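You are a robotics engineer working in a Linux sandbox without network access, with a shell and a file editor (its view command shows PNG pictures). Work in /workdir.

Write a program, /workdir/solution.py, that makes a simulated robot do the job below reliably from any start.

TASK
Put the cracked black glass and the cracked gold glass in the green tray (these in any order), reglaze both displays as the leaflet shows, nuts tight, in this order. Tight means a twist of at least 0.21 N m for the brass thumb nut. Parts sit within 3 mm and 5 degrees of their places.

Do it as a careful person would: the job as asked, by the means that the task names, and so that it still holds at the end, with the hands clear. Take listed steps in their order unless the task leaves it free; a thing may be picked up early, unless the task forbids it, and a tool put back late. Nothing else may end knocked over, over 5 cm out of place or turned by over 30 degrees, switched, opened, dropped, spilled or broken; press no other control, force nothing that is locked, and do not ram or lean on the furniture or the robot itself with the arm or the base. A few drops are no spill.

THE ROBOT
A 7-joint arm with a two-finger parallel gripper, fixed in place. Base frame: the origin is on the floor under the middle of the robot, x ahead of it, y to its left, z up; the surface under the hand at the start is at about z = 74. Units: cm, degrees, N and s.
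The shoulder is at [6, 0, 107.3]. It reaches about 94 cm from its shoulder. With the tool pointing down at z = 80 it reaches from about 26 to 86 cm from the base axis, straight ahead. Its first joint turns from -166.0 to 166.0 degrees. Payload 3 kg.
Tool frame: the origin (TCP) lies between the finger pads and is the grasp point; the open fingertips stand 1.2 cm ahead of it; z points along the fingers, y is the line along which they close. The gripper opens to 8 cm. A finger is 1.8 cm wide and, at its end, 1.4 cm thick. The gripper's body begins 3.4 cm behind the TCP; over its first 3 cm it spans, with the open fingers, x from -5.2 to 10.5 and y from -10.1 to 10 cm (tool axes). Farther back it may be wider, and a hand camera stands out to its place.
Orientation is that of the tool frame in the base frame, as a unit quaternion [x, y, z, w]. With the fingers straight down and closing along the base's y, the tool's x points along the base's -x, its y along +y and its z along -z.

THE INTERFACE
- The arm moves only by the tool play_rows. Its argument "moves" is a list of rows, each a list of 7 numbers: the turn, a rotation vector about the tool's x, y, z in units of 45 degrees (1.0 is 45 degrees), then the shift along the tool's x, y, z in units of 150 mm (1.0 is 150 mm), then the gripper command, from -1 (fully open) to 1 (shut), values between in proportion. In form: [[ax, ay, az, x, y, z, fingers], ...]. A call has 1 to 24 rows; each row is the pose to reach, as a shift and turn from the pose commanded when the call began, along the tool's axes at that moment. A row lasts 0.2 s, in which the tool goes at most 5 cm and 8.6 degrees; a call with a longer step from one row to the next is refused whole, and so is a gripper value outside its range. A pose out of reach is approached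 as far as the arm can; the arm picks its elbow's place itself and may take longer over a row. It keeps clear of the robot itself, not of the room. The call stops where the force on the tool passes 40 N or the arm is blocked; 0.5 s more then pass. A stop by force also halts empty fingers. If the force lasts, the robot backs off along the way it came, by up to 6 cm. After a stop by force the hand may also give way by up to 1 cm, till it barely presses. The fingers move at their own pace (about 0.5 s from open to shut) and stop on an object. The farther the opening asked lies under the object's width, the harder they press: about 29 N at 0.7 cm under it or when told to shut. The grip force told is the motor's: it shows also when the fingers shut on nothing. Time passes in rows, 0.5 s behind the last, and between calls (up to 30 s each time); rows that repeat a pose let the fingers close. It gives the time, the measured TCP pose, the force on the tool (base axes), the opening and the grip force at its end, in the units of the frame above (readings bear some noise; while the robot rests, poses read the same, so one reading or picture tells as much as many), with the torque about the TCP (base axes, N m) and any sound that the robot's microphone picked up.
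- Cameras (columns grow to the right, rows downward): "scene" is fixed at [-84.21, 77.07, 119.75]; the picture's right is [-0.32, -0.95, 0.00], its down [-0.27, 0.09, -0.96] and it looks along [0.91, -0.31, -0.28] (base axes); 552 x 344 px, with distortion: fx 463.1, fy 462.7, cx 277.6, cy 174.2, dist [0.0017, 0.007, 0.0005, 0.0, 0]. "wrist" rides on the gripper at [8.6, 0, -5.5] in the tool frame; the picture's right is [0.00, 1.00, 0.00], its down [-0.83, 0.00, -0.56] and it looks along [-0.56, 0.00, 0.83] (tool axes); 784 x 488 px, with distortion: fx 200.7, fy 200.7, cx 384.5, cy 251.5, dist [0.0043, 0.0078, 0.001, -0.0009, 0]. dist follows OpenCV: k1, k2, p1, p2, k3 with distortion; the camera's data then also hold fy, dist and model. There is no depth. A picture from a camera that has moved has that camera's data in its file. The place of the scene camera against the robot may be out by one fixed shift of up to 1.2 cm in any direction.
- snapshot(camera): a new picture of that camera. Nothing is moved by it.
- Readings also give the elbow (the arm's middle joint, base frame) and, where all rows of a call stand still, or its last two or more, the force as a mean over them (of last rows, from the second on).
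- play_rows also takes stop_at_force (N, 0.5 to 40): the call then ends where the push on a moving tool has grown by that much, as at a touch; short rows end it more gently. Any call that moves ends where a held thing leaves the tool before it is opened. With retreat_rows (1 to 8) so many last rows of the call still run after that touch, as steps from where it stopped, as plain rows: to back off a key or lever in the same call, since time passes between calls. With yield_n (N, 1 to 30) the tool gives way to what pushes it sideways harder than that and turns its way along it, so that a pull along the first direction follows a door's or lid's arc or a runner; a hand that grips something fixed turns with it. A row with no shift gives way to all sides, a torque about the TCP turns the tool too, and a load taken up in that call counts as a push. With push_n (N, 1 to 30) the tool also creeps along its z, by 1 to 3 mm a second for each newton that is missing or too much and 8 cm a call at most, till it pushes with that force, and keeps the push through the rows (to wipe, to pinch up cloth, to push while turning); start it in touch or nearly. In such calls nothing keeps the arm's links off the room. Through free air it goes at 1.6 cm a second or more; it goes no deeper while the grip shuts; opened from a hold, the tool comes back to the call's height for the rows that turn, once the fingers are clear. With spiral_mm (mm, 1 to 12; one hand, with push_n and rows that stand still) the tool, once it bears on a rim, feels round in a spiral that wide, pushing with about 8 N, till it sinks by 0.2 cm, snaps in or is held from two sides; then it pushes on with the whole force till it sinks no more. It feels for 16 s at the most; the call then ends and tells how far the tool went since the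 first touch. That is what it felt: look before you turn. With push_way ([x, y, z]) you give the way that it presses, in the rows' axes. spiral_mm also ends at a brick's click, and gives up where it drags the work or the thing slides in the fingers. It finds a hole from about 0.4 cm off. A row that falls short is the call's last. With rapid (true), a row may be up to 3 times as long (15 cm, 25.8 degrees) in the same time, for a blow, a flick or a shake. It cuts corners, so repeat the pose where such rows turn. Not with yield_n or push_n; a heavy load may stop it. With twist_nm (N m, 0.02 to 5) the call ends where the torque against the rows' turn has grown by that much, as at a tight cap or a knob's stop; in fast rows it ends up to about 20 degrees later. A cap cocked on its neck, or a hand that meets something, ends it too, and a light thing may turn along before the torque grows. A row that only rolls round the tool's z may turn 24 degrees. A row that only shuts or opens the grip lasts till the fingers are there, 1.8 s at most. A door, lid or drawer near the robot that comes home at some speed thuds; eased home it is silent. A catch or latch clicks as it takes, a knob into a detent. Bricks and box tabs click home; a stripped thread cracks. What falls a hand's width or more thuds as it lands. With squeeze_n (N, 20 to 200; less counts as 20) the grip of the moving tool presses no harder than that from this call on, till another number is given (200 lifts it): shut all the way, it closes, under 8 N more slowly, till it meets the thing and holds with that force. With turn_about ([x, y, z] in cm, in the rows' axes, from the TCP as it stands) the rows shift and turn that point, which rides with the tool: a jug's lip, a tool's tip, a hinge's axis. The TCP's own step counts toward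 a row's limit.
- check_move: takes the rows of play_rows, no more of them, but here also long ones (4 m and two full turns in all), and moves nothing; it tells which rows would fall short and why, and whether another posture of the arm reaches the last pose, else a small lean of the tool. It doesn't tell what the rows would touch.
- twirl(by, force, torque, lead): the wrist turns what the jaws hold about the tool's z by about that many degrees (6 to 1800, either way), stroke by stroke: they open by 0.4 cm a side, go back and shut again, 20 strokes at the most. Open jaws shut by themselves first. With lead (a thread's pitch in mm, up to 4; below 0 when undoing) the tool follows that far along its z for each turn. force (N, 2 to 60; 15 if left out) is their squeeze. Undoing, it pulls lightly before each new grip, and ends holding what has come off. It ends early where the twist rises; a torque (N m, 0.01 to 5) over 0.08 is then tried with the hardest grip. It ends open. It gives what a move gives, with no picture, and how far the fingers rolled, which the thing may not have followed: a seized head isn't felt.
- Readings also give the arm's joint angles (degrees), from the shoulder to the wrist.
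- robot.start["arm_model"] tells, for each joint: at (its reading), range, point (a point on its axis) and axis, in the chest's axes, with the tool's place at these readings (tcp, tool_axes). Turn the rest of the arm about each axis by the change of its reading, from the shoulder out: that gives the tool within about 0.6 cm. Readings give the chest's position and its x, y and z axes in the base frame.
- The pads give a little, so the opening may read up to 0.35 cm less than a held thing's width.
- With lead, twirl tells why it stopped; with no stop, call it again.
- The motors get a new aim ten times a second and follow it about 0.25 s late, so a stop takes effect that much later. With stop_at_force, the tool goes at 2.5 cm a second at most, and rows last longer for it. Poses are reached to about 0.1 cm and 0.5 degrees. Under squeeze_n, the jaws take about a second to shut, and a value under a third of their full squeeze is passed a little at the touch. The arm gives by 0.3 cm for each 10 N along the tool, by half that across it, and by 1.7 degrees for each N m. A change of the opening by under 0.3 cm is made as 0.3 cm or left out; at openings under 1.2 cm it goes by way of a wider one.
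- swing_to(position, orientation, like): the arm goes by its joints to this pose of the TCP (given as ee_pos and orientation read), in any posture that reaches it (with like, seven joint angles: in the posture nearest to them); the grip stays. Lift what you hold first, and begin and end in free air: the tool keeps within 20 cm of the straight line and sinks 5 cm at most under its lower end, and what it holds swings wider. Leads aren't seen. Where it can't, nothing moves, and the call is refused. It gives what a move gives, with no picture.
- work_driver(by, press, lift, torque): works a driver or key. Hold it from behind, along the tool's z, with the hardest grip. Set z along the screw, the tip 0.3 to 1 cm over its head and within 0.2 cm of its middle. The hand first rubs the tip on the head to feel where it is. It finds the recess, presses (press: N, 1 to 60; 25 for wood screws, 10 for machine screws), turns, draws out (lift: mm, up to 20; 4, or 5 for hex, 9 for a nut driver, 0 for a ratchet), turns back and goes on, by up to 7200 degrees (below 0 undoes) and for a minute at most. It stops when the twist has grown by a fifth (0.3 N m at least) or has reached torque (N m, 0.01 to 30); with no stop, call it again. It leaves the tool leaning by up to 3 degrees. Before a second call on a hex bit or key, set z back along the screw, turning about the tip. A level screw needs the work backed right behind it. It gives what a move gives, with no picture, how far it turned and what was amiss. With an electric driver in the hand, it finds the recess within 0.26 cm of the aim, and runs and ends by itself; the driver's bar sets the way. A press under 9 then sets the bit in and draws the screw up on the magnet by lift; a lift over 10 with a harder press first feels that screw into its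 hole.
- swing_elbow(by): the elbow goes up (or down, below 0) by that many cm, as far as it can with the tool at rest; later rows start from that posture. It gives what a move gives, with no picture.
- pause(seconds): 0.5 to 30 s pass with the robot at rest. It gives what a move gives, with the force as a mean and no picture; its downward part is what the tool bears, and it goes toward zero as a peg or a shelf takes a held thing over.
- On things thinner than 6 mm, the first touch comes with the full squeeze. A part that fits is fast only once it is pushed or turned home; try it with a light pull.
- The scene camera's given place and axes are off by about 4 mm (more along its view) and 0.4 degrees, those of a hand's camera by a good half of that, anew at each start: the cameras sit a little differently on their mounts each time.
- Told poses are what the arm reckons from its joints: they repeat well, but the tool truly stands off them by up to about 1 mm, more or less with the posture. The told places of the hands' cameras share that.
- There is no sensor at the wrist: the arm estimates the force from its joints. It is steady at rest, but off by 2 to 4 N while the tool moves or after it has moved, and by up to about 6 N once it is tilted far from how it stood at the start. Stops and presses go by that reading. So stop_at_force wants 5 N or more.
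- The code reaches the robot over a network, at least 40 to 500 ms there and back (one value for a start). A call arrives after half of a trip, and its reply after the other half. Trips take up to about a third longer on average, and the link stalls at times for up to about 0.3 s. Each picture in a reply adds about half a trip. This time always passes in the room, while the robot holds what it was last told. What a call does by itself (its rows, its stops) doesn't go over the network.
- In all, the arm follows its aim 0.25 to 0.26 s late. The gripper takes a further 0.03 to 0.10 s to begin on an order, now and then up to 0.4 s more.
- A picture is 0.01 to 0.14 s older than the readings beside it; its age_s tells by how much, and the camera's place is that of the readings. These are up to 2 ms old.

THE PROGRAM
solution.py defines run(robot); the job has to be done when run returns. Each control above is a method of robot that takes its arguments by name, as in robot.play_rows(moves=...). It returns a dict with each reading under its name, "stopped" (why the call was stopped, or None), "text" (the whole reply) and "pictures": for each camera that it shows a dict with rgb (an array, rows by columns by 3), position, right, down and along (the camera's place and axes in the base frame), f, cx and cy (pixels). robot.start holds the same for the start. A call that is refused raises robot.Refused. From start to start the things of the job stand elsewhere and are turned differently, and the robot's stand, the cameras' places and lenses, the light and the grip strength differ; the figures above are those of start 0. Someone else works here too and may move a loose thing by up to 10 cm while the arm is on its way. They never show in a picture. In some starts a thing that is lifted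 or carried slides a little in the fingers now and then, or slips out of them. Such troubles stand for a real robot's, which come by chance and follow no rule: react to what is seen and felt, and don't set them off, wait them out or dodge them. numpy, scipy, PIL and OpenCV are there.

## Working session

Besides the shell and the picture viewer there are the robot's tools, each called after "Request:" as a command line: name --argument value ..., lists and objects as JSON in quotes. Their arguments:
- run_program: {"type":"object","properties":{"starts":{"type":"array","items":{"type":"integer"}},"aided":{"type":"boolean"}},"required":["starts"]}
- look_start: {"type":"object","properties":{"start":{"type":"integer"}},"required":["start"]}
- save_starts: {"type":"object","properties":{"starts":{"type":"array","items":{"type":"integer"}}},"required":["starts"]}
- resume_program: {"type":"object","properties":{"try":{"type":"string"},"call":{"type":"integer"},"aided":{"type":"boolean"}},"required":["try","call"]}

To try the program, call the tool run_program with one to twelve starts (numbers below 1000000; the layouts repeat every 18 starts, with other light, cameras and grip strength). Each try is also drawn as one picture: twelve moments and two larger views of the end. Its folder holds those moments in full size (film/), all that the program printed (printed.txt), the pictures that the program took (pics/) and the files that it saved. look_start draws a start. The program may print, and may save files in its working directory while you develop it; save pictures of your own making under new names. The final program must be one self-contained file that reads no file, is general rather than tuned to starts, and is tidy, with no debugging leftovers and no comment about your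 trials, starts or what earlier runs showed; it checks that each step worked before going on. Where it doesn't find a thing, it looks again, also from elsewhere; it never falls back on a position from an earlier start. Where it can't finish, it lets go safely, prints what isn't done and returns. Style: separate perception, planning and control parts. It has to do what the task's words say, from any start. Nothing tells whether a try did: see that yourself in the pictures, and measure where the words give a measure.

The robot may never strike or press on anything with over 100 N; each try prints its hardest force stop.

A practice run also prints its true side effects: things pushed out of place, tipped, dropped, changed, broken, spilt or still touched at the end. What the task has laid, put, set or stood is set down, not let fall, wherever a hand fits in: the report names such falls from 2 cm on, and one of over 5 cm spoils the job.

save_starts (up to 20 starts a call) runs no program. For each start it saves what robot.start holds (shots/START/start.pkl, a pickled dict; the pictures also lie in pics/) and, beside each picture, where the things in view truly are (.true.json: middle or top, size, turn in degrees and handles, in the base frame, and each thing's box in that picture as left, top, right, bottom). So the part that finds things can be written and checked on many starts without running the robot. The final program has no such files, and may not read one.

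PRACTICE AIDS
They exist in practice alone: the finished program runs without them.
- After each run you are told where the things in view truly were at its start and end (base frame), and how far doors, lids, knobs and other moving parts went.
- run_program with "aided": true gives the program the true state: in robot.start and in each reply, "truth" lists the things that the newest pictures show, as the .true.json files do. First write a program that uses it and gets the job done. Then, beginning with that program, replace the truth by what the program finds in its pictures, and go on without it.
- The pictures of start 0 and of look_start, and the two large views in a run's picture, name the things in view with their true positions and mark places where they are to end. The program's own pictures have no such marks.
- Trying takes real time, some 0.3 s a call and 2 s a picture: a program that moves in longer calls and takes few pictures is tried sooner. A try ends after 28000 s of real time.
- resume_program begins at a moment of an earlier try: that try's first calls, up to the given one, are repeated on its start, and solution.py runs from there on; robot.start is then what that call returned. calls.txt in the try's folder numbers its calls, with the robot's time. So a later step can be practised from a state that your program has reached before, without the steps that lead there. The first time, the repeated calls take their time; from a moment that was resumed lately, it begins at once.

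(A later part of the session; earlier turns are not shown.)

View /tmp/a.png

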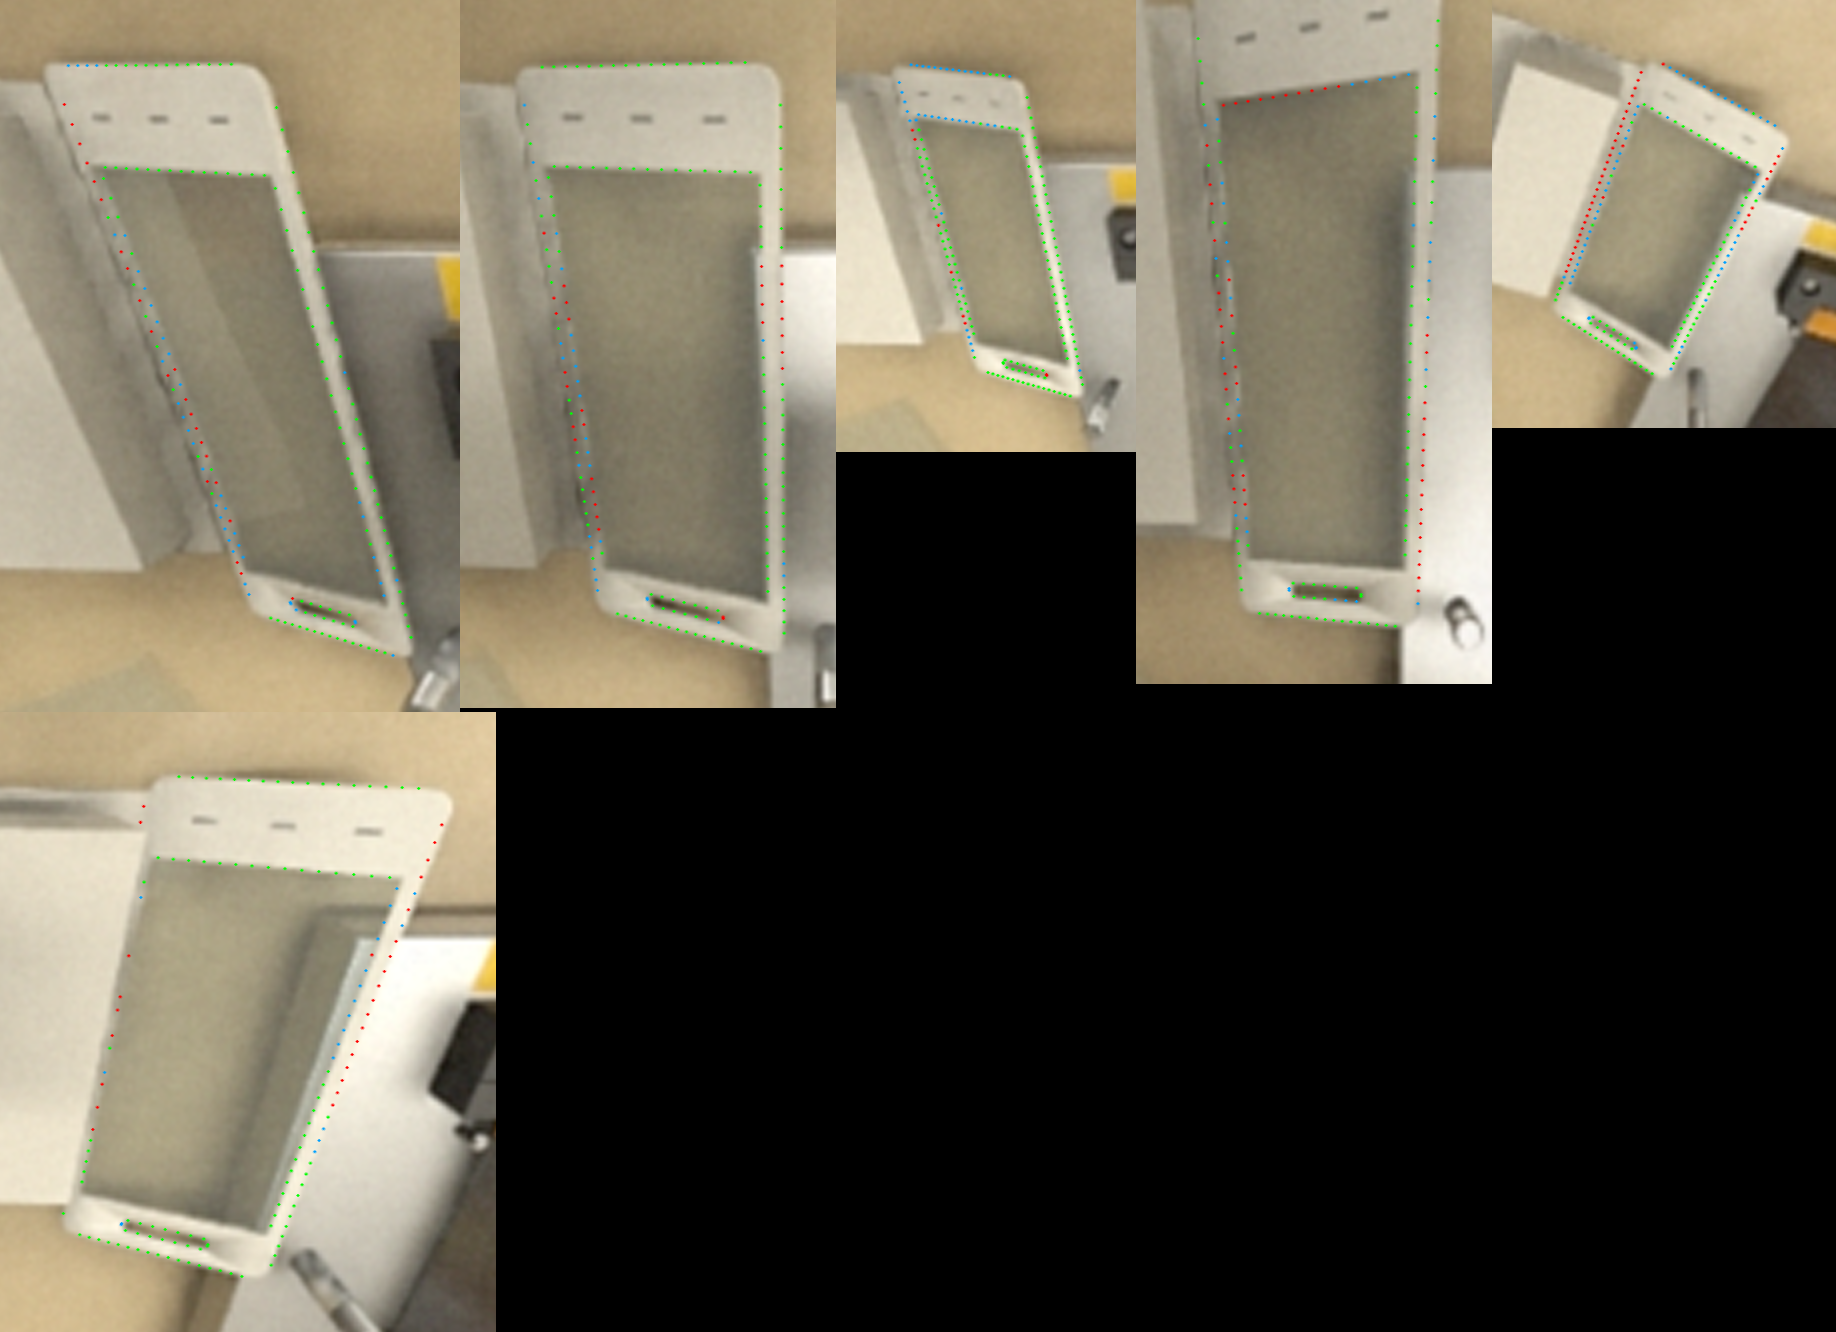

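```bash
cd /workdir && wc -l src/*.py && cat src/a_head.py src/b_parts.py
```

```text
   83 src/a_head.py
  254 src/b_parts.py
  326 src/c_perception.py
  389 src/d_planning.py
  649 src/e_control.py
  154 src/f_job.py
 1855 total
"""Scrap two cracked glasses and reglaze both displays in the bonding mould.

The file has five parts: geometry helpers, the catalogue of parts, perception,
planning and control; the job at the end ties them together.
Lengths are in cm, angles in degrees and poses are 4 x 4 matrices in the base frame.
"""
from dataclasses import dataclass, field, replace
from functools import cached_property
from itertools import combinations, islice, product

import cv2
import numpy as np
from scipy.ndimage import gaussian_filter1d
from scipy.optimize import least_squares, linprog
from scipy.spatial.transform import Rotation


# ============================================================================
# Geometry
# ============================================================================

def pose(x=0.0, y=0.0, z=0.0, yaw=0.0):
    """A level pose."""
    return motion([x, y, z, 0.0, 0.0, yaw])


def motion(step):
    """The pose of a shift and a rotation vector."""
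    result = np.eye(4)
    result[:3, :3] = Rotation.from_rotvec(np.radians(step[3:])).as_matrix()
    result[:3, 3] = step[:3]
    return result


def step_between(start, end):
    """The shift and rotation vector from one pose to another, in the axes of the first."""
    change = np.linalg.solve(start, end)
    return np.r_[change[:3, 3], np.degrees(Rotation.from_matrix(change[:3, :3]).as_rotvec())]


def transform(frame, points):
    return np.asarray(points, float) @ frame[:3, :3].T + frame[:3, 3]


def raised(frame, height):
    return pose(z=height) @ frame


def yaw_of(frame):
    return np.degrees(np.arctan2(frame[1, 0] - frame[0, 1], frame[0, 0] + frame[1, 1]))


def tilt_of(frame):
    return np.degrees(np.arccos(np.clip(frame[2, 2], -1.0, 1.0)))


def levelled(frame):
    return pose(*frame[:3, 3], yaw_of(frame))


def unit(angle):
    return pose(yaw=angle)[:2, 0]


def apart(first, second):
    """The distance between two poses, seen from above."""
    return float(np.hypot(*(first[:2, 3] - second[:2, 3])))


def wrap(angle, period=360.0):
    return (angle + period / 2) % period - period / 2


def box(x, y, z):
    """The corners of a box that is given by three ranges."""
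    return np.array([(a, b, c) for a in x for b in y for c in z], float)


def grid(x, y, z, spacing):
    """Points all over a level rectangle that is given by two ranges."""
    xs, ys = (np.linspace(*ends, int(np.ptp(ends) / spacing) + 2) for ends in (x, y))
    return box(xs, ys, (z,))


# ============================================================================
# Catalogue: what the parts look like
# ============================================================================
# A part's origin is the middle of its underside. Its edges are rows of
# (point, outward normal, depth of the wall under the edge, index of a tone);
# the tone is the mix of red, green and blue that is greater inside the edge
# (or, for a shiny part, just different).
# Its spots are rows of (point, index of a paint); a paint is a range of
# redness, of yellowness and of lightness. Its faces are the rectangles that a
# hand meets from above, each as the pose of its middle and its two half sizes.

TONES = np.array([(-.22, -.65, -.13), (.2, .3, .5), (-.7, 0, .7), (.7, 0, -.7),
                  (.7, -.7, 0), (-.7, .7, 0), (.3, 0, -1), (-1, 0, .4), (-.4, 0, .9)], np.float32)
DARK, WHITE, BLUE, YELLOW, RED, GREEN, GOLD, TINTED, SHINY = range(len(TONES))

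PAINTS = np.array([[(-.05, .05), (-.04, .065), (0, .72)], [(-.04, .045), (-.04, .055), (.85, 9)],
                   [(-.05, .05), (-.04, .055), (0, 9)], [(-1, -.06), (-1, -.02), (0, 9)],
                   [(-1, -.1), (.08, 1), (0, 9)], [(.18, .38), (.03, .15), (0, 9)],
                   [(.03, .3), (.12, .4), (0, 9)], [(.01, .13), (.1, .25), (0, 9)],
                   [(.085, .22), (.1, .24), (0, 9)], [(-1, 1), (-1, .125), (0, 9)],
                   [(-1, 1), (-1, 1), (.55, 9)]])
SOOT, CHALK, GREY, AZURE, GRASS, CORAL, AMBER, STRAW, ORANGE, NOT_AMBER, NOT_SOOT = range(len(PAINTS))


def line(start, end, z, tone, wall=0.0, trim=0.2):
    """An edge that has the inside on its left."""
    start, end = np.array(start, float), np.array(end, float)
    length = np.linalg.norm(end - start)
    along = (end - start) / length
    stations = np.linspace(trim, length - trim, max(2, round(length / 0.35)))
    return np.array([[*(start + s * along), z, along[1], -along[0], wall, tone] for s in stations])


def chain(corners, z, tone, wall=0.0, trim=0.2):
    return np.vstack([line(a, b, z, tone, wall, trim) for a, b in zip(corners, corners[1:])])


def outline(corners, z, tone, wall=0.0, trim=0.2):
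    return chain(corners + corners[:1], z, tone, wall, trim)


def rectangle(x, y, z, tone, wall=0.0, trim=0.2):
    corners = [(x[0], y[0]), (x[1], y[0]), (x[1], y[1]), (x[0], y[1])]
    return outline(corners, z, tone, wall, trim)


def circle(x, y, radius, z, tone, wall=0.0, count=16):
    angles = np.arange(count) * 2 * np.pi / count
    return np.array([[x + radius * c, y + radius * s, z, c, s, wall, tone]
                     for c, s in zip(np.cos(angles), np.sin(angles))])


def dodecagon(radius, z, tone, wall):
    corners = circle(0, 0, radius, z, tone, count=24)[1::2, :2]
    return outline(list(corners), z, tone, wall)


def spots(xs, ys, z, paint):
    return np.array([(x, y, z, paint) for x in xs for y in ys], float)


def ring(radius, z, paint):
    return np.c_[circle(0, 0, radius, z, 0, count=8)[:, :3], np.full(8, paint)]


def face(x, y, z, half_x, half_y):
    return [(pose(x, y, z), (half_x, half_y))]


def mirrored_faces(x, y, *rest):
    return [each for a in {x, -x} for b in {y, -y} for each in face(a, b, *rest)]


@dataclass
class Grip:
    span: float                   # the part's width between the fingers
    tips: float                   # height of the fingertips over its underside
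    headings: tuple               # of the tool, against the part
    offsets: tuple = (0.0,)       # of the fingers from its middle, along the heading
    rolls: tuple = (0.0,)         # of the tool; the fingers square a thick part up as they shut
    play: tuple = (0.15, 0.05, 0.3, 2, 3, 1)      # how far it may shift and turn between them


@dataclass
class Righting:
    """How a part that lies the wrong way up is set on a pedestal, and rolled there towards its x."""
    perch: np.ndarray             # its pose on the pedestal
    span: float = 0.0             # its width between the fingers that roll it
    turns: tuple = ()             # the x and z of their tips and their lean, station by station, for each grip
    outwards: tuple = (-115, 115)                 # the ways of rolling that suit the wrist, from the arm's direction


@dataclass(eq=False)
class Kind:
    name: str
    size: tuple
    edges: np.ndarray
    spots: np.ndarray
    symmetry: float = 360.0       # the turn after which it looks the same
    height: float = 0.0           # of its underside over the bench, as supplied
    count: int = 1
    grip: Grip = None
    faces: list = None
    tumbles: tuple = ((15, 0), (0, 22))           # tilts about its x and y, either way, that a fall leads to
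    drawing: np.ndarray = field(default_factory=pose)     # the frame of its edges and spots
    righting: Righting = None     # for one that lies the wrong way up

    def __post_init__(self):
        width, length, thickness = self.size
        self.faces = self.faces or face(0, 0, thickness, width / 2, length / 2)
        self.ranges = (-width / 2, width / 2), (-length / 2, length / 2)
        self.corners = box(*self.ranges, (0, thickness))
        self.underside = grid(*self.ranges, 0, 0.3)

    def displacement(self, first, second):
        """How far its corners lie apart at two poses, seen from above."""
        return np.hypot(*(transform(first, self.corners) - transform(second, self.corners))[:, :2].T).max()

    def rise(self, first, second):
        """How much higher each of its corners lies at the second of two poses."""
        return (transform(second, self.corners) - transform(first, self.corners))[:, 2]


BENCH_HEIGHT = 74.0               # roughly; it is measured on the mould
BASE_HEIGHT, REST_HEIGHT = 2.0, 2.5
BED_X, BAR_Y, STUD_X = 4.2, 6.4, 9.8
PIN_TOP, DOWEL_TOP, STUD_TOP = 0.82, 1.15, 3.65
TALLEST_PART = 3.5
NUT_WHEEL = 1.08                  # the height of a nut's twelve-sided wheel, which has a boss under it


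def glass_edges(tone):
    return np.vstack([rectangle((-2.9, 2.9), (-6.1, 6.1), 0.2, tone, 0.2, 0.6),
                      chain([(2.55, 4.5), (2.55, -4.47), (-2.55, -4.47), (-2.55, 4.5)], 0.2, tone)])


def glass_spots(frame_paint):
    return np.vstack([spots((-2.1, -1.6, 1.6, 2.1), (-5.6, 5.5), 0.2, frame_paint),
                      spots((-1.2, 1.2), (-3, 0, 2), 0.2, GREY)])


def flat_grip(span, tips):
    return Grip(span, tips, (90, -90), (2.0, -2.0, 2.8, -2.8, 0.0, 3.7, -3.7, 4.6, -4.6, 5.5, -5.5), (0, 8, -8))


def cartwheel(kind):
    """Held at one end, a flat part is stood on the other and drawn down, so that it swivels in the fingers."""
    width, length, _ = kind.size
    lever, hold = length - 1.3, length / 2 - 1.3
    standing = [(*((foot, 0) + lever * unit(angle)), lean)
                for foot, angle, lean in ((1.4, 105, -77), (0.8, 122, -57), (0, 140, -22), (-0.9, 158, 10))]
    pads = [(hold, 0, 28), (hold, lever + 1, 28), (standing[0][0], lever + 1, standing[0][2]), *standing,
            (-hold - 3, 6, 0), (-hold, 4, 0), (-hold, 0, 0)]
    tips = [(*((x, z + 0.1) - 0.75 * unit(90 - lean)), lean) for x, z, lean in pads]
    return Righting(pose(yaw=90), width, (tips,), (45, 115))


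ROLLS = (0, 4, -4, 8, -8, 12, -12)
REST_PITCH = 9.2                  # of the two pedestals of a double rest
REST_LINK = face(0, 0, 0.2 - REST_HEIGHT, REST_PITCH / 2, 5)
DISPLAY_UNDER_GLASS = pose(0, -1.6, -0.2)
LABELS = np.vstack([rectangle((-8.5, 8.5), (-8.9, -7.7), 0, YELLOW), rectangle((-8.5, 8.5), (7.7, 8.9), 0, WHITE)])

EMPTY_MOULD = Kind(
    "bonding mould", (23, 18, 0.5),
    np.vstack([LABELS, *(rectangle((x - 2.2, x + 2.2), (-5, 5), 0.5, BLUE, 0.5, 0.3) for x in (-BED_X, BED_X))]),
    spots((-BED_X, BED_X), (-3, 0, 3), 0.5, AZURE))
MOULD = Kind(
    "bonding mould", (23, 18, 0.5),
    np.vstack([LABELS, *(chain(list(side * np.array([(8.5, -8.93), (11.41, -8.93), (11.41, 8.93), (8.5, 8.93)])),
                               0, BLUE, trim=0.3) for side in (1, -1))]),
    np.vstack([spots((-10.5, 10.5), (-8, 8), 0, GREY), spots((-7.8, 7.8), (-8.3,), 0, AMBER)]), height=BASE_HEIGHT,
    faces=(face(0, 0, 0, 11.5, 9) + mirrored_faces(BED_X, 0, 0.5, 2.2, 5)
           + mirrored_faces(STUD_X, 0, STUD_TOP, 0.4, 0.4) + mirrored_faces(7.8, 6.8, DOWEL_TOP, 0.3, 0.3)
           + [each for x, y in ((-3, 4.2), (3, 4.2), (-1.9, 5.9), (1.9, 5.9))
              for each in mirrored_faces(BED_X + x, y, PIN_TOP, 0.2, 0.2)]))
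LEAFLET = Kind(
    "leaflet", (42.7, 15, 26), line((-21.3, 0), (21.3, 0), 0.3, WHITE),
    np.vstack([spots(np.linspace(-20, 20, 9), (z * 0.58,), z, CHALK) for z in (1.5, 4, 7)]),
    count=2, faces=[(motion([0, 7.3, 13, 60, 0, 0]), (21.4, 15))])
PEDESTAL = Kind(
    "top of a pedestal", (3.6, 9, 0), rectangle((-1.8, 1.8), (-4.5, 4.5), 0, WHITE, trim=0.3),
    spots((-1, 1), (-3, 0, 3), 0, GREY), symmetry=180,
    faces=face(0, 0, 0, 1.8, 4.5) + face(0, 0, 0.2 - REST_HEIGHT, 2.6, 5.1))
TRAY = Kind(
    "green tray", (16, 15, 2.5), rectangle((-8, 8), (-7.5, 7.5), 2.4, GREEN, 2.0, 1.2),
    spots((-6, 0, 6), (-6, 6), 1.5, GRASS), symmetry=180,
    faces=face(0, 0, 0.4, 8, 7.5) + mirrored_faces(7.85, 0, 2.5, 0.15, 7.5) + mirrored_faces(0, 7.35, 2.5, 8, 0.15))
GOLD_GLASS = Kind(
    "cracked gold glass", (5.8, 12.2, 0.2), glass_edges(YELLOW), glass_spots(STRAW),
    height=REST_HEIGHT + 0.2, grip=flat_grip(5.8, -0.8))
BLACK_GLASS = Kind(
    "cracked black glass", (5.8, 12.2, 0.2), glass_edges(DARK), glass_spots(SOOT),
    height=REST_HEIGHT + 0.2, grip=flat_grip(5.8, -0.8))
DISPLAY = Kind(
    "bare display", (5.4, 11.2, 0.2),
    np.vstack([chain([(2.7, -4.45), (2.7, 5.6), (-2.7, 5.6), (-2.7, -4.45)], 0.2, DARK, 0.2),
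               chain([(1.2, -5.6), (2.7, -5.6), (2.7, -4.45), (-2.7, -4.45), (-2.7, -5.6), (-1.2, -5.6)],
                     0.2, YELLOW),
               rectangle((-1.08, 1.08), (-5.15, -4.7), 0.2, BLUE, trim=0.15)]),
    np.vstack([spots((-2.2, -1.6, 1.6, 2.2), (-5.05,), 0.2, AMBER), spots((-1.5, 1.5), (-3, 4), 0.2, GREY)]),
    height=REST_HEIGHT, count=2, grip=flat_grip(5.4, -0.75), faces=face(0, 0, 0.2, 2.5, 5.6))
BAR = Kind(
    "black guide bar", (17, 2.4, 1.45),
    outline([(-8.5, -1.2), (8.5, -1.2), (8.5, 1.2), (7.2, 1.2), (7.2, 0.2), (1.2, 0.2), (1.2, 1.2),
             (-1.2, 1.2), (-1.2, 0.2), (-7.2, 0.2), (-7.2, 1.2), (-8.5, 1.2)], 1.45, DARK, 1.45),
    np.vstack([spots(np.linspace(-7, 7, 5), (-0.5,), 1.0, SOOT), spots((-7.8, 0, 7.8), (0.6,), 1.0, SOOT),
               spots((-4.2, 4.2), (-2.8, 2.2), 0.7, NOT_SOOT), spots((-10.2, 10.2), (0,), 0.7, NOT_SOOT)]),
    count=2, grip=Grip(2.4, 0.25, (0, 180), rolls=ROLLS), tumbles=((0, 8), (35, 0)))
NEW_GLASS = Kind(
    "new white glass", (5.8, 12.2, 0.2),
    np.vstack([glass_edges(WHITE), rectangle((-1.2, 1.2), (5.2, 5.55), 0.2, DARK, trim=0.15)]),
    glass_spots(CHALK), height=REST_HEIGHT, count=2, grip=flat_grip(5.8, -0.75))
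PAD = Kind(
    "orange press pad", (5.6, 11.8, 0.4), rectangle((-2.8, 2.8), (-5.9, 5.9), 0.4, RED, 0.4, 0.6),
    spots((-2, 2), (-5, 0, 5), 0.4, CORAL),
    symmetry=180, height=REST_HEIGHT, count=2, grip=flat_grip(5.6, -0.5))
PLATE = Kind(
    "clear press plate", (22, 13.2, 3.5),
    np.vstack([rectangle((-11, 11), (-6.6, 6.6), 0.8, TINTED), circle(0, 0, 1.38, 3.4, DARK, 1.6, 32)]),
    ring(0.7, 3.0, SOOT), symmetry=180,
    grip=Grip(2.8, 1.5, (90, -90, 60, -60, 120, -120), play=(0.1, 0.008, 0.3, 1, 2, 4)),
    faces=face(0, 0, 0.8, 11, 6.6) + face(0, 0, 3.5, 1.4, 1.4))
NUT = Kind(
    "brass thumb nut", (3, 3, 1.5),
    np.vstack([dodecagon(1.49, 1.5, GOLD, NUT_WHEEL), circle(0, 0, 0.42, 1.5, DARK, count=12)]),
    np.vstack([ring(0.95, 1.4, AMBER), ring(2.9, 0.8, NOT_AMBER)]),
    symmetry=30, count=2, grip=Grip(2.9, 0.25, range(0, 360, 15), rolls=ROLLS, play=(0.008, 0.008, 0.3, 1, 2, 4)))

# The postures in which a fall may leave a part. Those of a bar share its x axis.
FLIPPED_DISPLAY = replace(
    DISPLAY, righting=cartwheel(DISPLAY),
    edges=np.vstack([chain([(1.2, -5.6), (2.7, -5.6), (2.7, 5.6), (-2.7, 5.6), (-2.7, -5.6), (-1.2, -5.6)],
                           0.2, SHINY, 0.2), rectangle((-1.2, 1.2), (-6.05, -5.6), 0.2, YELLOW, trim=0.15)]),
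    spots=np.vstack([spots((-0.8, -0.5, -0.2, 0.2, 0.5, 0.8), (-5.83,), 0.2, ORANGE),
                     spots((-2.2, -1.9, -1.6, 1.6, 1.9, 2.2), (-5.05,), 0.2, GREY), spots((0,), (3,), 0.2, GREY)]))
FLIPPED_GLASS = replace(NEW_GLASS, righting=cartwheel(NEW_GLASS))
KEY_MARKS = box((-1.55, 0, 1.55), (-5.27,), (0.2,))       # all that tells the front of a new glass from its back
FLIPPED_NUT = replace(
    NUT, edges=np.vstack([dodecagon(1.49, NUT_WHEEL, GOLD, NUT_WHEEL), circle(0, 0, 0.42, 1.5, DARK, count=12)]),
    spots=np.vstack([ring(1.0, 1.0, AMBER), ring(2.9, 0.5, NOT_AMBER)]),
    righting=Righting(pose(), 2.9, (((0, 0.54, -25), (0, 1.45, 62)), ((0, 1.45, -25), (0, 0.96, 62)))))
FLIPPED_BAR = replace(
    BAR, drawing=pose(yaw=180),
    righting=Righting(pose(yaw=-90), 2.4, (((-1.2, 0.5, -22), (-1.0, 2.45, 50)), ((-0.1, 1.9, -22), (0.3, 1.5, 45)))))
TEETH_UP = replace(
    BAR, size=(17, 1.45, 2.4), faces=None, grip=Grip(1.45, 0.8, (0, 180), rolls=ROLLS), tumbles=((0, 8),),
    drawing=motion([0, 0.725, 1.2, 90, 0, 0]), righting=Righting(pose(yaw=-90), 2.4, FLIPPED_BAR.righting.turns[1:]))
TEETH_DOWN = replace(
    TEETH_UP, grip=replace(TEETH_UP.grip, tips=1.5), drawing=motion([0, -0.725, 1.2, -90, 0, 0]),
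    righting=Righting(pose(-1.2, yaw=90) @ motion([0, 0, 0, 38, 0, 0]) @ pose(0, 0.725)))
POSTURES = {NUT.name: (NUT, FLIPPED_NUT), BAR.name: (BAR, TEETH_UP, TEETH_DOWN)}
END_FOR_END = {BAR: FLIPPED_BAR, FLIPPED_BAR: BAR, TEETH_UP: TEETH_UP, TEETH_DOWN: TEETH_DOWN}    # these look alike
```

```bash
cd /workdir && cat src/c_perception.py
```

```text
# ============================================================================
# Perception
# ============================================================================

CLOSELY, WIDELY = (6, 4, 2.5, 1.5), (10, 6, 4, 2.5, 1.5)      # pixels that a fit searches, pass by pass


class Calibration:
    """Corrections to what a camera tells: its mount (6), focal length, centre (2) and k1."""
    SPREAD = np.array([.3, .3, .3, .3, .3, .3, .7, .7, .7, .002])

    def __init__(self):
        self.values = np.zeros(len(self.SPREAD))


def camera_pose(shot):
    axes = np.column_stack([shot["right"], shot["down"], shot["along"]])
    return motion(np.r_[shot["position"], Rotation.from_matrix(axes).as_rotvec(degrees=True)])


class Picture:
    """A picture with the camera that took it and, for each pixel, the height under which nothing shows."""
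    BLIND = 1000.0

    def __init__(self, shot, calibration, told=None):
        self.rgb = np.asarray(shot["rgb"], np.float32)
        self.calibration = calibration
        self.lens = [shot["f"], shot.get("fy", shot["f"]), shot["cx"], shot["cy"]]
        self.distortion = list(shot.get("dist", [0.0] * 5))
        self.told = camera_pose(shot) if told is None else told
        self.veil = np.full(self.rgb.shape[:2], self.BLIND, np.float32)
        self.veil[4:-4, 4:-4] = 0

    @property
    def camera(self):
        return self.told @ motion(self.calibration.values[:6])

    def project(self, points):
        """Pixels of points; those out of the field of view land far off the picture."""
        camera = self.camera
        local = (points - camera[:3, 3]) @ camera[:3, :3]
        depth = np.maximum(local[..., 2], 1e-3)
        x, y = np.clip(local[..., 0] / depth, -3, 3), np.clip(local[..., 1] / depth, -3, 3)
        df, dx, dy, dk = self.calibration.values[6:]
        fx, fy, cx, cy = self.lens
        k1, k2, p1, p2, k3 = self.distortion
        r2 = x * x + y * y
        radial = 1 + r2 * (k1 + dk + r2 * (k2 + r2 * k3))
        u = (fx + df) * (x * radial + 2 * p1 * x * y + p2 * (r2 + 2 * x * x)) + cx + dx - 0.5
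        v = (fy + df) * (y * radial + p1 * (r2 + 2 * y * y) + 2 * p2 * x * y) + cy + dy - 0.5
        return np.stack([u, v], axis=-1)

    def sample(self, pixels, image=None, mode=cv2.INTER_LINEAR):
        grid = pixels.astype(np.float32)
        return cv2.remap(self.rgb if image is None else image, grid[..., 0], grid[..., 1], mode,
                         borderMode=cv2.BORDER_REPLICATE)

    def sees(self, pixels, heights=BLIND - 1):
        """Which pixels can be trusted: for points at some heights, or else for any at all."""
        veil = self.sample(np.array(pixels, ndmin=3), self.veil, cv2.INTER_NEAREST)
        return heights > veil.reshape(pixels.shape[:-1])

    @cached_property
    def hues(self):
        """Redness, yellowness and lightness of each pixel."""
        red, green, blue = cv2.split(cv2.GaussianBlur(self.rgb, (0, 0), 0.8))
        total = red + green + blue + 30
        return np.dstack([(red - green) / total, (green - blue) / total,
                          total / np.float32(np.percentile(total[:300:4, ::4], 65))])

    def painted(self, pixels, paints):
        """Which pixels show their paint."""
        hues, ranges = self.sample(pixels, self.hues), PAINTS[paints]
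        return ((hues > ranges[..., 0]) & (hues < ranges[..., 1])).all(-1)

    def cover(self, corners, margin=4, height=BLIND):
        """Distrust the pixels behind a convex body, for all that lies under a height."""
        hull = cv2.convexHull(np.clip(self.project(corners), -3000, 3000).astype(np.int32))
        veil = np.zeros_like(self.veil)
        cv2.fillConvexPoly(veil, hull, height)
        cv2.polylines(veil, [hull], True, height, 2 * margin)
        np.maximum(self.veil, veil, out=self.veil)

    def cover_gripper(self, tool, opening):
        """Distrust the pixels behind the fingers and the hand."""
        for side in (-1, 1):
            tip = box((-.9, .9), (opening / 2, opening / 2 + 1.5), (-.6, 1.2))
            shank = np.vstack([box((-.9, .9), (opening / 2 + 1, opening / 2 + 1.6), (-.5,)),
                               box((-1.1, 1.1), (opening / 2 + .6, opening / 2 + 2.9), (-3.4,))])
            for body in (tip, shank):
                self.cover(transform(tool, body * [1, side, 1]), 6)
        self.cover(transform(tool, box((-5, 2.6), (-10, 10), (-3.4, -5))), 6)


@dataclass
class Sighting:
    kind: Kind
    pose: np.ndarray
    support: float                # how well the pictures confirm the edges in view, from 0 to 1
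    visible: float                # share of the edge points that are in view
    likeness: float               # share of the spots in view that have their paint
    pictures: list

    @property
    def merit(self):
        return self.support * (0.5 + 0.5 * self.likeness) * min(1.0, self.visible / 0.5)

    def lacks(self, marks):
        """Whether the places of some dark dashes on the part are in view, and blank."""
        across = box((-0.15, 0, 0.15), np.linspace(-0.4, 0.4, 17), (0,))
        contrasts = []
        for picture in self.pictures:
            points = transform(self.pose, marks[:, None] + across)
            pixels = picture.project(points)
            if picture.sees(pixels, points[..., 2]).all():
                light = picture.sample(pixels, mode=cv2.INTER_CUBIC).reshape(len(marks), 3, 17, 3).mean((1, 3))
                beside = np.minimum(light[:, :4].max(1), light[:, -4:].max(1))
                contrasts.append(np.median(1 - light[:, 5:12].min(1) / (beside + 1e-6)))
        return max(contrasts, default=1.0) < 0.05


def find_edges(picture, edges, frame, reach):
    """Search along each edge's normal, `reach` pixels either way, for a step of its tone.

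    Returns the edge points in view (in the part's frame), the pixels found for them, the
    normals in the picture, which of the points were found and which lie on lengthwise edges.
    """
    points, normals = edges[:, :3].copy(), np.c_[edges[:, 3:5], np.zeros(len(edges))]
    eye = np.linalg.solve(frame, picture.camera[:, 3])[:3]
    from_below = eye[2] < 0.7
    points[:, 2] -= edges[:, 5] * ((((eye - points) * normals).sum(1) > 0) != from_below)
    pixels = picture.project(transform(frame, points))
    in_view = picture.sees(pixels, transform(frame, points)[:, 2])
    points, normals, pixels = points[in_view], normals[in_view], pixels[in_view]
    if not len(points):
        return points, pixels, pixels, np.zeros(0, bool), np.zeros(0, bool)
    along = picture.project(transform(frame, points + 0.02 * np.cross([0, 0, 1], normals))) - pixels
    along /= np.linalg.norm(along, axis=1, keepdims=True) + 1e-12
    outward = np.c_[-along[:, 1], along[:, 0]] * (-1 if from_below else 1)
    offsets = np.arange(-reach - 2.5, reach + 2.6, 0.25)
    grid = pixels[:, None] + offsets[None, :, None] * outward[:, None]
    colours = sum(picture.sample(grid + k * along[:, None], mode=cv2.INTER_CUBIC) for k in (-1, 0, 1))
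    tones = edges[in_view, 6].astype(int)
    slope = -4 * gaussian_filter1d(np.einsum("nsc,nc->ns", colours / 3, TONES[tones]), 2.5, axis=1, order=1)
    slope[tones == SHINY] = abs(slope[tones == SHINY])
    peaks = (slope >= np.roll(slope, 1, 1)) & (slope > np.roll(slope, -1, 1)) & (abs(offsets) <= reach)
    merit = np.where(peaks, slope * np.exp(-0.8 * (offsets / reach) ** 2), 0)
    best, rows = merit.argmax(1).clip(1, len(offsets) - 2), np.arange(len(points))
    before, top, after = (slope[rows, best + k] for k in (-1, 0, 1))
    fraction = np.clip((after - before) / (2 * (2 * top - before - after) + 1e-9), -1, 1)
    found = pixels + (offsets[best] + 0.25 * fraction)[:, None] * outward
    return points, found, outward, peaks[rows, best] & (top > 2.0), abs(normals[:, 0]) > 0.7


def misfit(picture, frame, matches):
    """How many pixels the found edges lie off those of a part at this pose."""
    points, found, outward, valid, _ = matches
    return ((picture.project(transform(frame, points[valid])) - found[valid]) * outward[valid]).sum(1)


def judge(kind, frame, pictures):
    """How well a part at this pose explains the pictures; its sides and ends count alike."""
    agreed, sides, paints, drawing = [], [], [], frame @ kind.drawing
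    for picture in pictures:
        matches = find_edges(picture, kind.edges, drawing, 1.5)
        close = matches[3].copy()
        close[matches[3]] = abs(misfit(picture, drawing, matches)) < 0.9
        agreed.append(close)
        sides.append(matches[4])
        pixels = picture.project(transform(drawing, kind.spots[None, :, :3]))
        paints.append(picture.painted(pixels, kind.spots[:, 3].astype(int))[picture.sees(pixels)])
    visible = max(map(len, agreed)) / len(kind.edges)
    agreed, sides, paints = map(np.concatenate, (agreed, sides, paints))
    shares = [agreed[group].sum() / max(group.sum(), 3) for group in (sides, ~sides)]
    likeness = paints.mean() if len(paints) else 0.0
    return Sighting(kind, frame, float(np.sqrt(np.prod(shares))), visible, likeness, pictures)


def fit(kind, guess, pictures, spread, reaches=CLOSELY, pivot=None):
    """Refine a pose on the edges.

    `spread` tells how far it may be off along and about the axes of `pivot`, or else its own.
    """
    pivot = guess if pivot is None else pivot
    spread, step, lever = np.asarray(spread, float), np.zeros(6), np.linalg.solve(pivot, guess)
    for reach in reaches:
        matches = [find_edges(p, kind.edges, pivot @ motion(step) @ lever @ kind.drawing, reach) for p in pictures]
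        scale = max(0.3, reach / 4)

        def errors(candidate):
            frame = pivot @ motion(candidate) @ lever @ kind.drawing
            return np.concatenate([misfit(p, frame, m) for p, m in zip(pictures, matches)])

        error = errors(step)
        slopes = np.column_stack([errors(step + 1e-3 * axis) - error for axis in np.eye(6)]) / 1e-3
        for _ in range(5):
            weighted = slopes.T / (scale ** 2 + error ** 2) / 4
            change = np.linalg.solve(weighted @ slopes + np.diag(spread ** -2),
                                     weighted @ error + step / spread ** 2)
            step, error = step - change, error - slopes @ change
    return judge(kind, pivot @ motion(step) @ lever, pictures)


def track(kind, guess, pictures, contact):
    """Fit a part that the fingers hold at the level pose `contact`; it may have slid or swung there."""
    best, bonus = fit(kind, guess, pictures, kind.grip.play, pivot=contact), 0.06
    for slide, swing in product((0, -0.5, 0.5, -1.0), (0, 5, -5, 12, -12, 22, -22)):
        if best.support > 0.8:
            break
        start = contact @ motion([0, 0, slide, 0, swing, 0]) @ np.linalg.solve(contact, guess)
        other = fit(kind, start, pictures, kind.grip.play, WIDELY, contact)
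        if other.merit > best.merit + bonus:
            best, bonus = other, 0.0
    return best


def detect(kind, pictures, area, extent, heights, spread, tilts=()):
    """All likely places of a part in an area, at some heights over it and some tilts; the best first."""
    middle = pose(z=kind.size[2] / 2)
    turns = [pose()] + [middle @ motion([0, 0, 0, sign * x, sign * y, 0]) @ np.linalg.inv(middle)
                        for x, y in tilts for sign in (1, -1)]
    sightings = [fit(kind, place @ turn, pictures, spread, WIDELY if tilts else CLOSELY)
                 for height in heights
                 for score, place in search(kind, pictures, area @ pose(z=height), extent, count=kind.count + 3)
                 for turn in turns if score > 0.12]
    sightings.sort(key=lambda s: -s.merit)
    sightings += [fit(kind, s.pose @ pose(yaw=180), pictures, spread) for s in sightings[:12] if kind.symmetry == 360]
    distinct = []
    for sighting in sorted(sightings, key=lambda s: -s.merit):
        if all(apart(sighting.pose, other.pose) > 0.8 * min(kind.size[:2]) for other in distinct):
            distinct.append(sighting)
    return distinct


def calibrate(calibration, pictures, guess):
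    """Fit the wrist camera's corrections and the mould's pose to pictures from all round."""
    def apply(numbers):
        calibration.values = numbers[4:] * Calibration.SPREAD
        return guess @ pose(*numbers[:4])

    numbers = np.r_[np.zeros(4), calibration.values / Calibration.SPREAD]
    for reach in (9, 6, 4, 2.5, 1.5):
        mould = apply(numbers)
        matches = [find_edges(p, EMPTY_MOULD.edges, mould, reach) for p in pictures]

        def errors(candidate):
            frame = apply(candidate)
            return np.concatenate([misfit(p, frame, m) for p, m in zip(pictures, matches)] + [candidate[4:]])

        numbers = least_squares(errors, numbers, loss="soft_l1", f_scale=reach / 6, max_nfev=12).x
    return judge(EMPTY_MOULD, apply(numbers), pictures)


def search(kind, pictures, area, extent, turns=None, count=4, scale=4.0):
    """The best matches of a part that lies in the xy plane of the pose `area`.

    The pictures are redrawn as seen from above at `scale` pixels a cm, and the part's
    edges and spots are slid and turned over them, `extent` cm either way from the area's origin.
    Returns pairs of a score (at most 1) and a pose, the best first.
    """
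    edges = kind.edges
    radius = max(np.hypot(*points[:, :2].T).max() for points in (edges, kind.spots))
    border = int(radius * scale) + 2
    half = (np.array(extent) * scale).astype(int)
    xs, ys = (np.arange(-h - border, h + border + 1) / scale for h in half)
    layers = edges[:, [2, 5, 6]]
    slopes = {(z, wall, tone): [slope_map(pictures, area @ pose(z=level), xs, ys, TONES[int(tone)])
                                for level in ((z, z - wall) if wall > 0.5 else (z,))]
              for z, wall, tone in np.unique(layers, axis=0)}
    paints = {(z, paint): paint_map(pictures, area @ pose(z=z), xs, ys, int(paint))
              for z, paint in np.unique(kind.spots[:, 2:], axis=0)}
    if turns is None:
        turns = np.arange(0, kind.symmetry, min(6.0, 100 / (radius * scale)))
    columns, rows = 2 * half + 1
    best, best_turn = np.full((rows, columns), -1, np.float32), np.zeros((rows, columns))
    for turn in turns:
        turned = pose(yaw=turn)[:2, :2].T
        edge_cells, spot_cells = (np.rint(points[:, :2] @ turned * scale).astype(int) + border
                                  for points in (edges, kind.spots))
        score, across = np.zeros_like(best), {}
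        for (i, j), (nx, ny), layer in zip(edge_cells, (edges[:, 3:5] @ turned).round(2), layers):
            key = (nx, ny, *layer)
            if key not in across:
                across[key] = np.max([cv2.addWeighted(x, -nx, y, -ny, 0) for x, y in slopes[key[2:]]], axis=0)
            score += across[key][j:j + rows, i:i + columns]
        likeness = sum(paints[tuple(layer)][j:j + rows, i:i + columns]
                       for (i, j), layer in zip(spot_cells, kind.spots[:, 2:])) / len(kind.spots)
        score *= (0.2 + 0.8 * likeness ** 2) / len(edges)
        best_turn[score > best] = turn
        np.maximum(best, score, out=best)
    matches = []
    for _ in range(count):
        j, i = np.unravel_index(best.argmax(), best.shape)
        place = pose(xs[i + border], ys[j + border], 0, best_turn[j, i])
        matches.append((float(best[j, i]), area @ place))
        cv2.circle(best, (int(i), int(j)), int(0.7 * min(kind.size[:2]) * scale), -1, -1)
    return matches


def blend(pictures, plane, xs, ys, draw):
    """Merge what `draw` makes of each picture on a plane; the nearest view weighs most."""
    x, y = np.meshgrid(xs, ys)
    points = transform(plane, np.stack([x, y, np.zeros_like(x)], axis=-1))
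    total, weight = 0.0, 1e-12
    for picture in pictures:
        pixels = picture.project(points)
        seen = cv2.erode(picture.sees(pixels, points[..., 2]).astype(np.uint8), np.ones((3, 3)))
        nearness = seen * np.linalg.norm(points - picture.camera[:3, 3], axis=-1) ** -3
        total, weight = total + nearness * draw(picture, pixels), weight + nearness
    return (total / weight).astype(np.float32)


def slope_map(pictures, plane, xs, ys, tone):
    """The direction in which a tone rises, at each spot of a plane; shorter where it is faint."""
    def draw(picture, pixels):
        drawn = picture.sample(pixels, cv2.GaussianBlur(picture.rgb @ tone, (0, 0), 0.6))
        drawn = cv2.GaussianBlur(drawn, (0, 0), 0.7)
        slope = np.array([cv2.Sobel(drawn, -1, 1, 0), cv2.Sobel(drawn, -1, 0, 1)]) / 8
        return slope / (np.hypot(*slope) + 4)

    return blend(pictures, plane, xs, ys, draw)


def paint_map(pictures, plane, xs, ys, paint):
    return blend(pictures, plane, xs, ys, lambda picture, pixels: picture.painted(pixels, paint))
```

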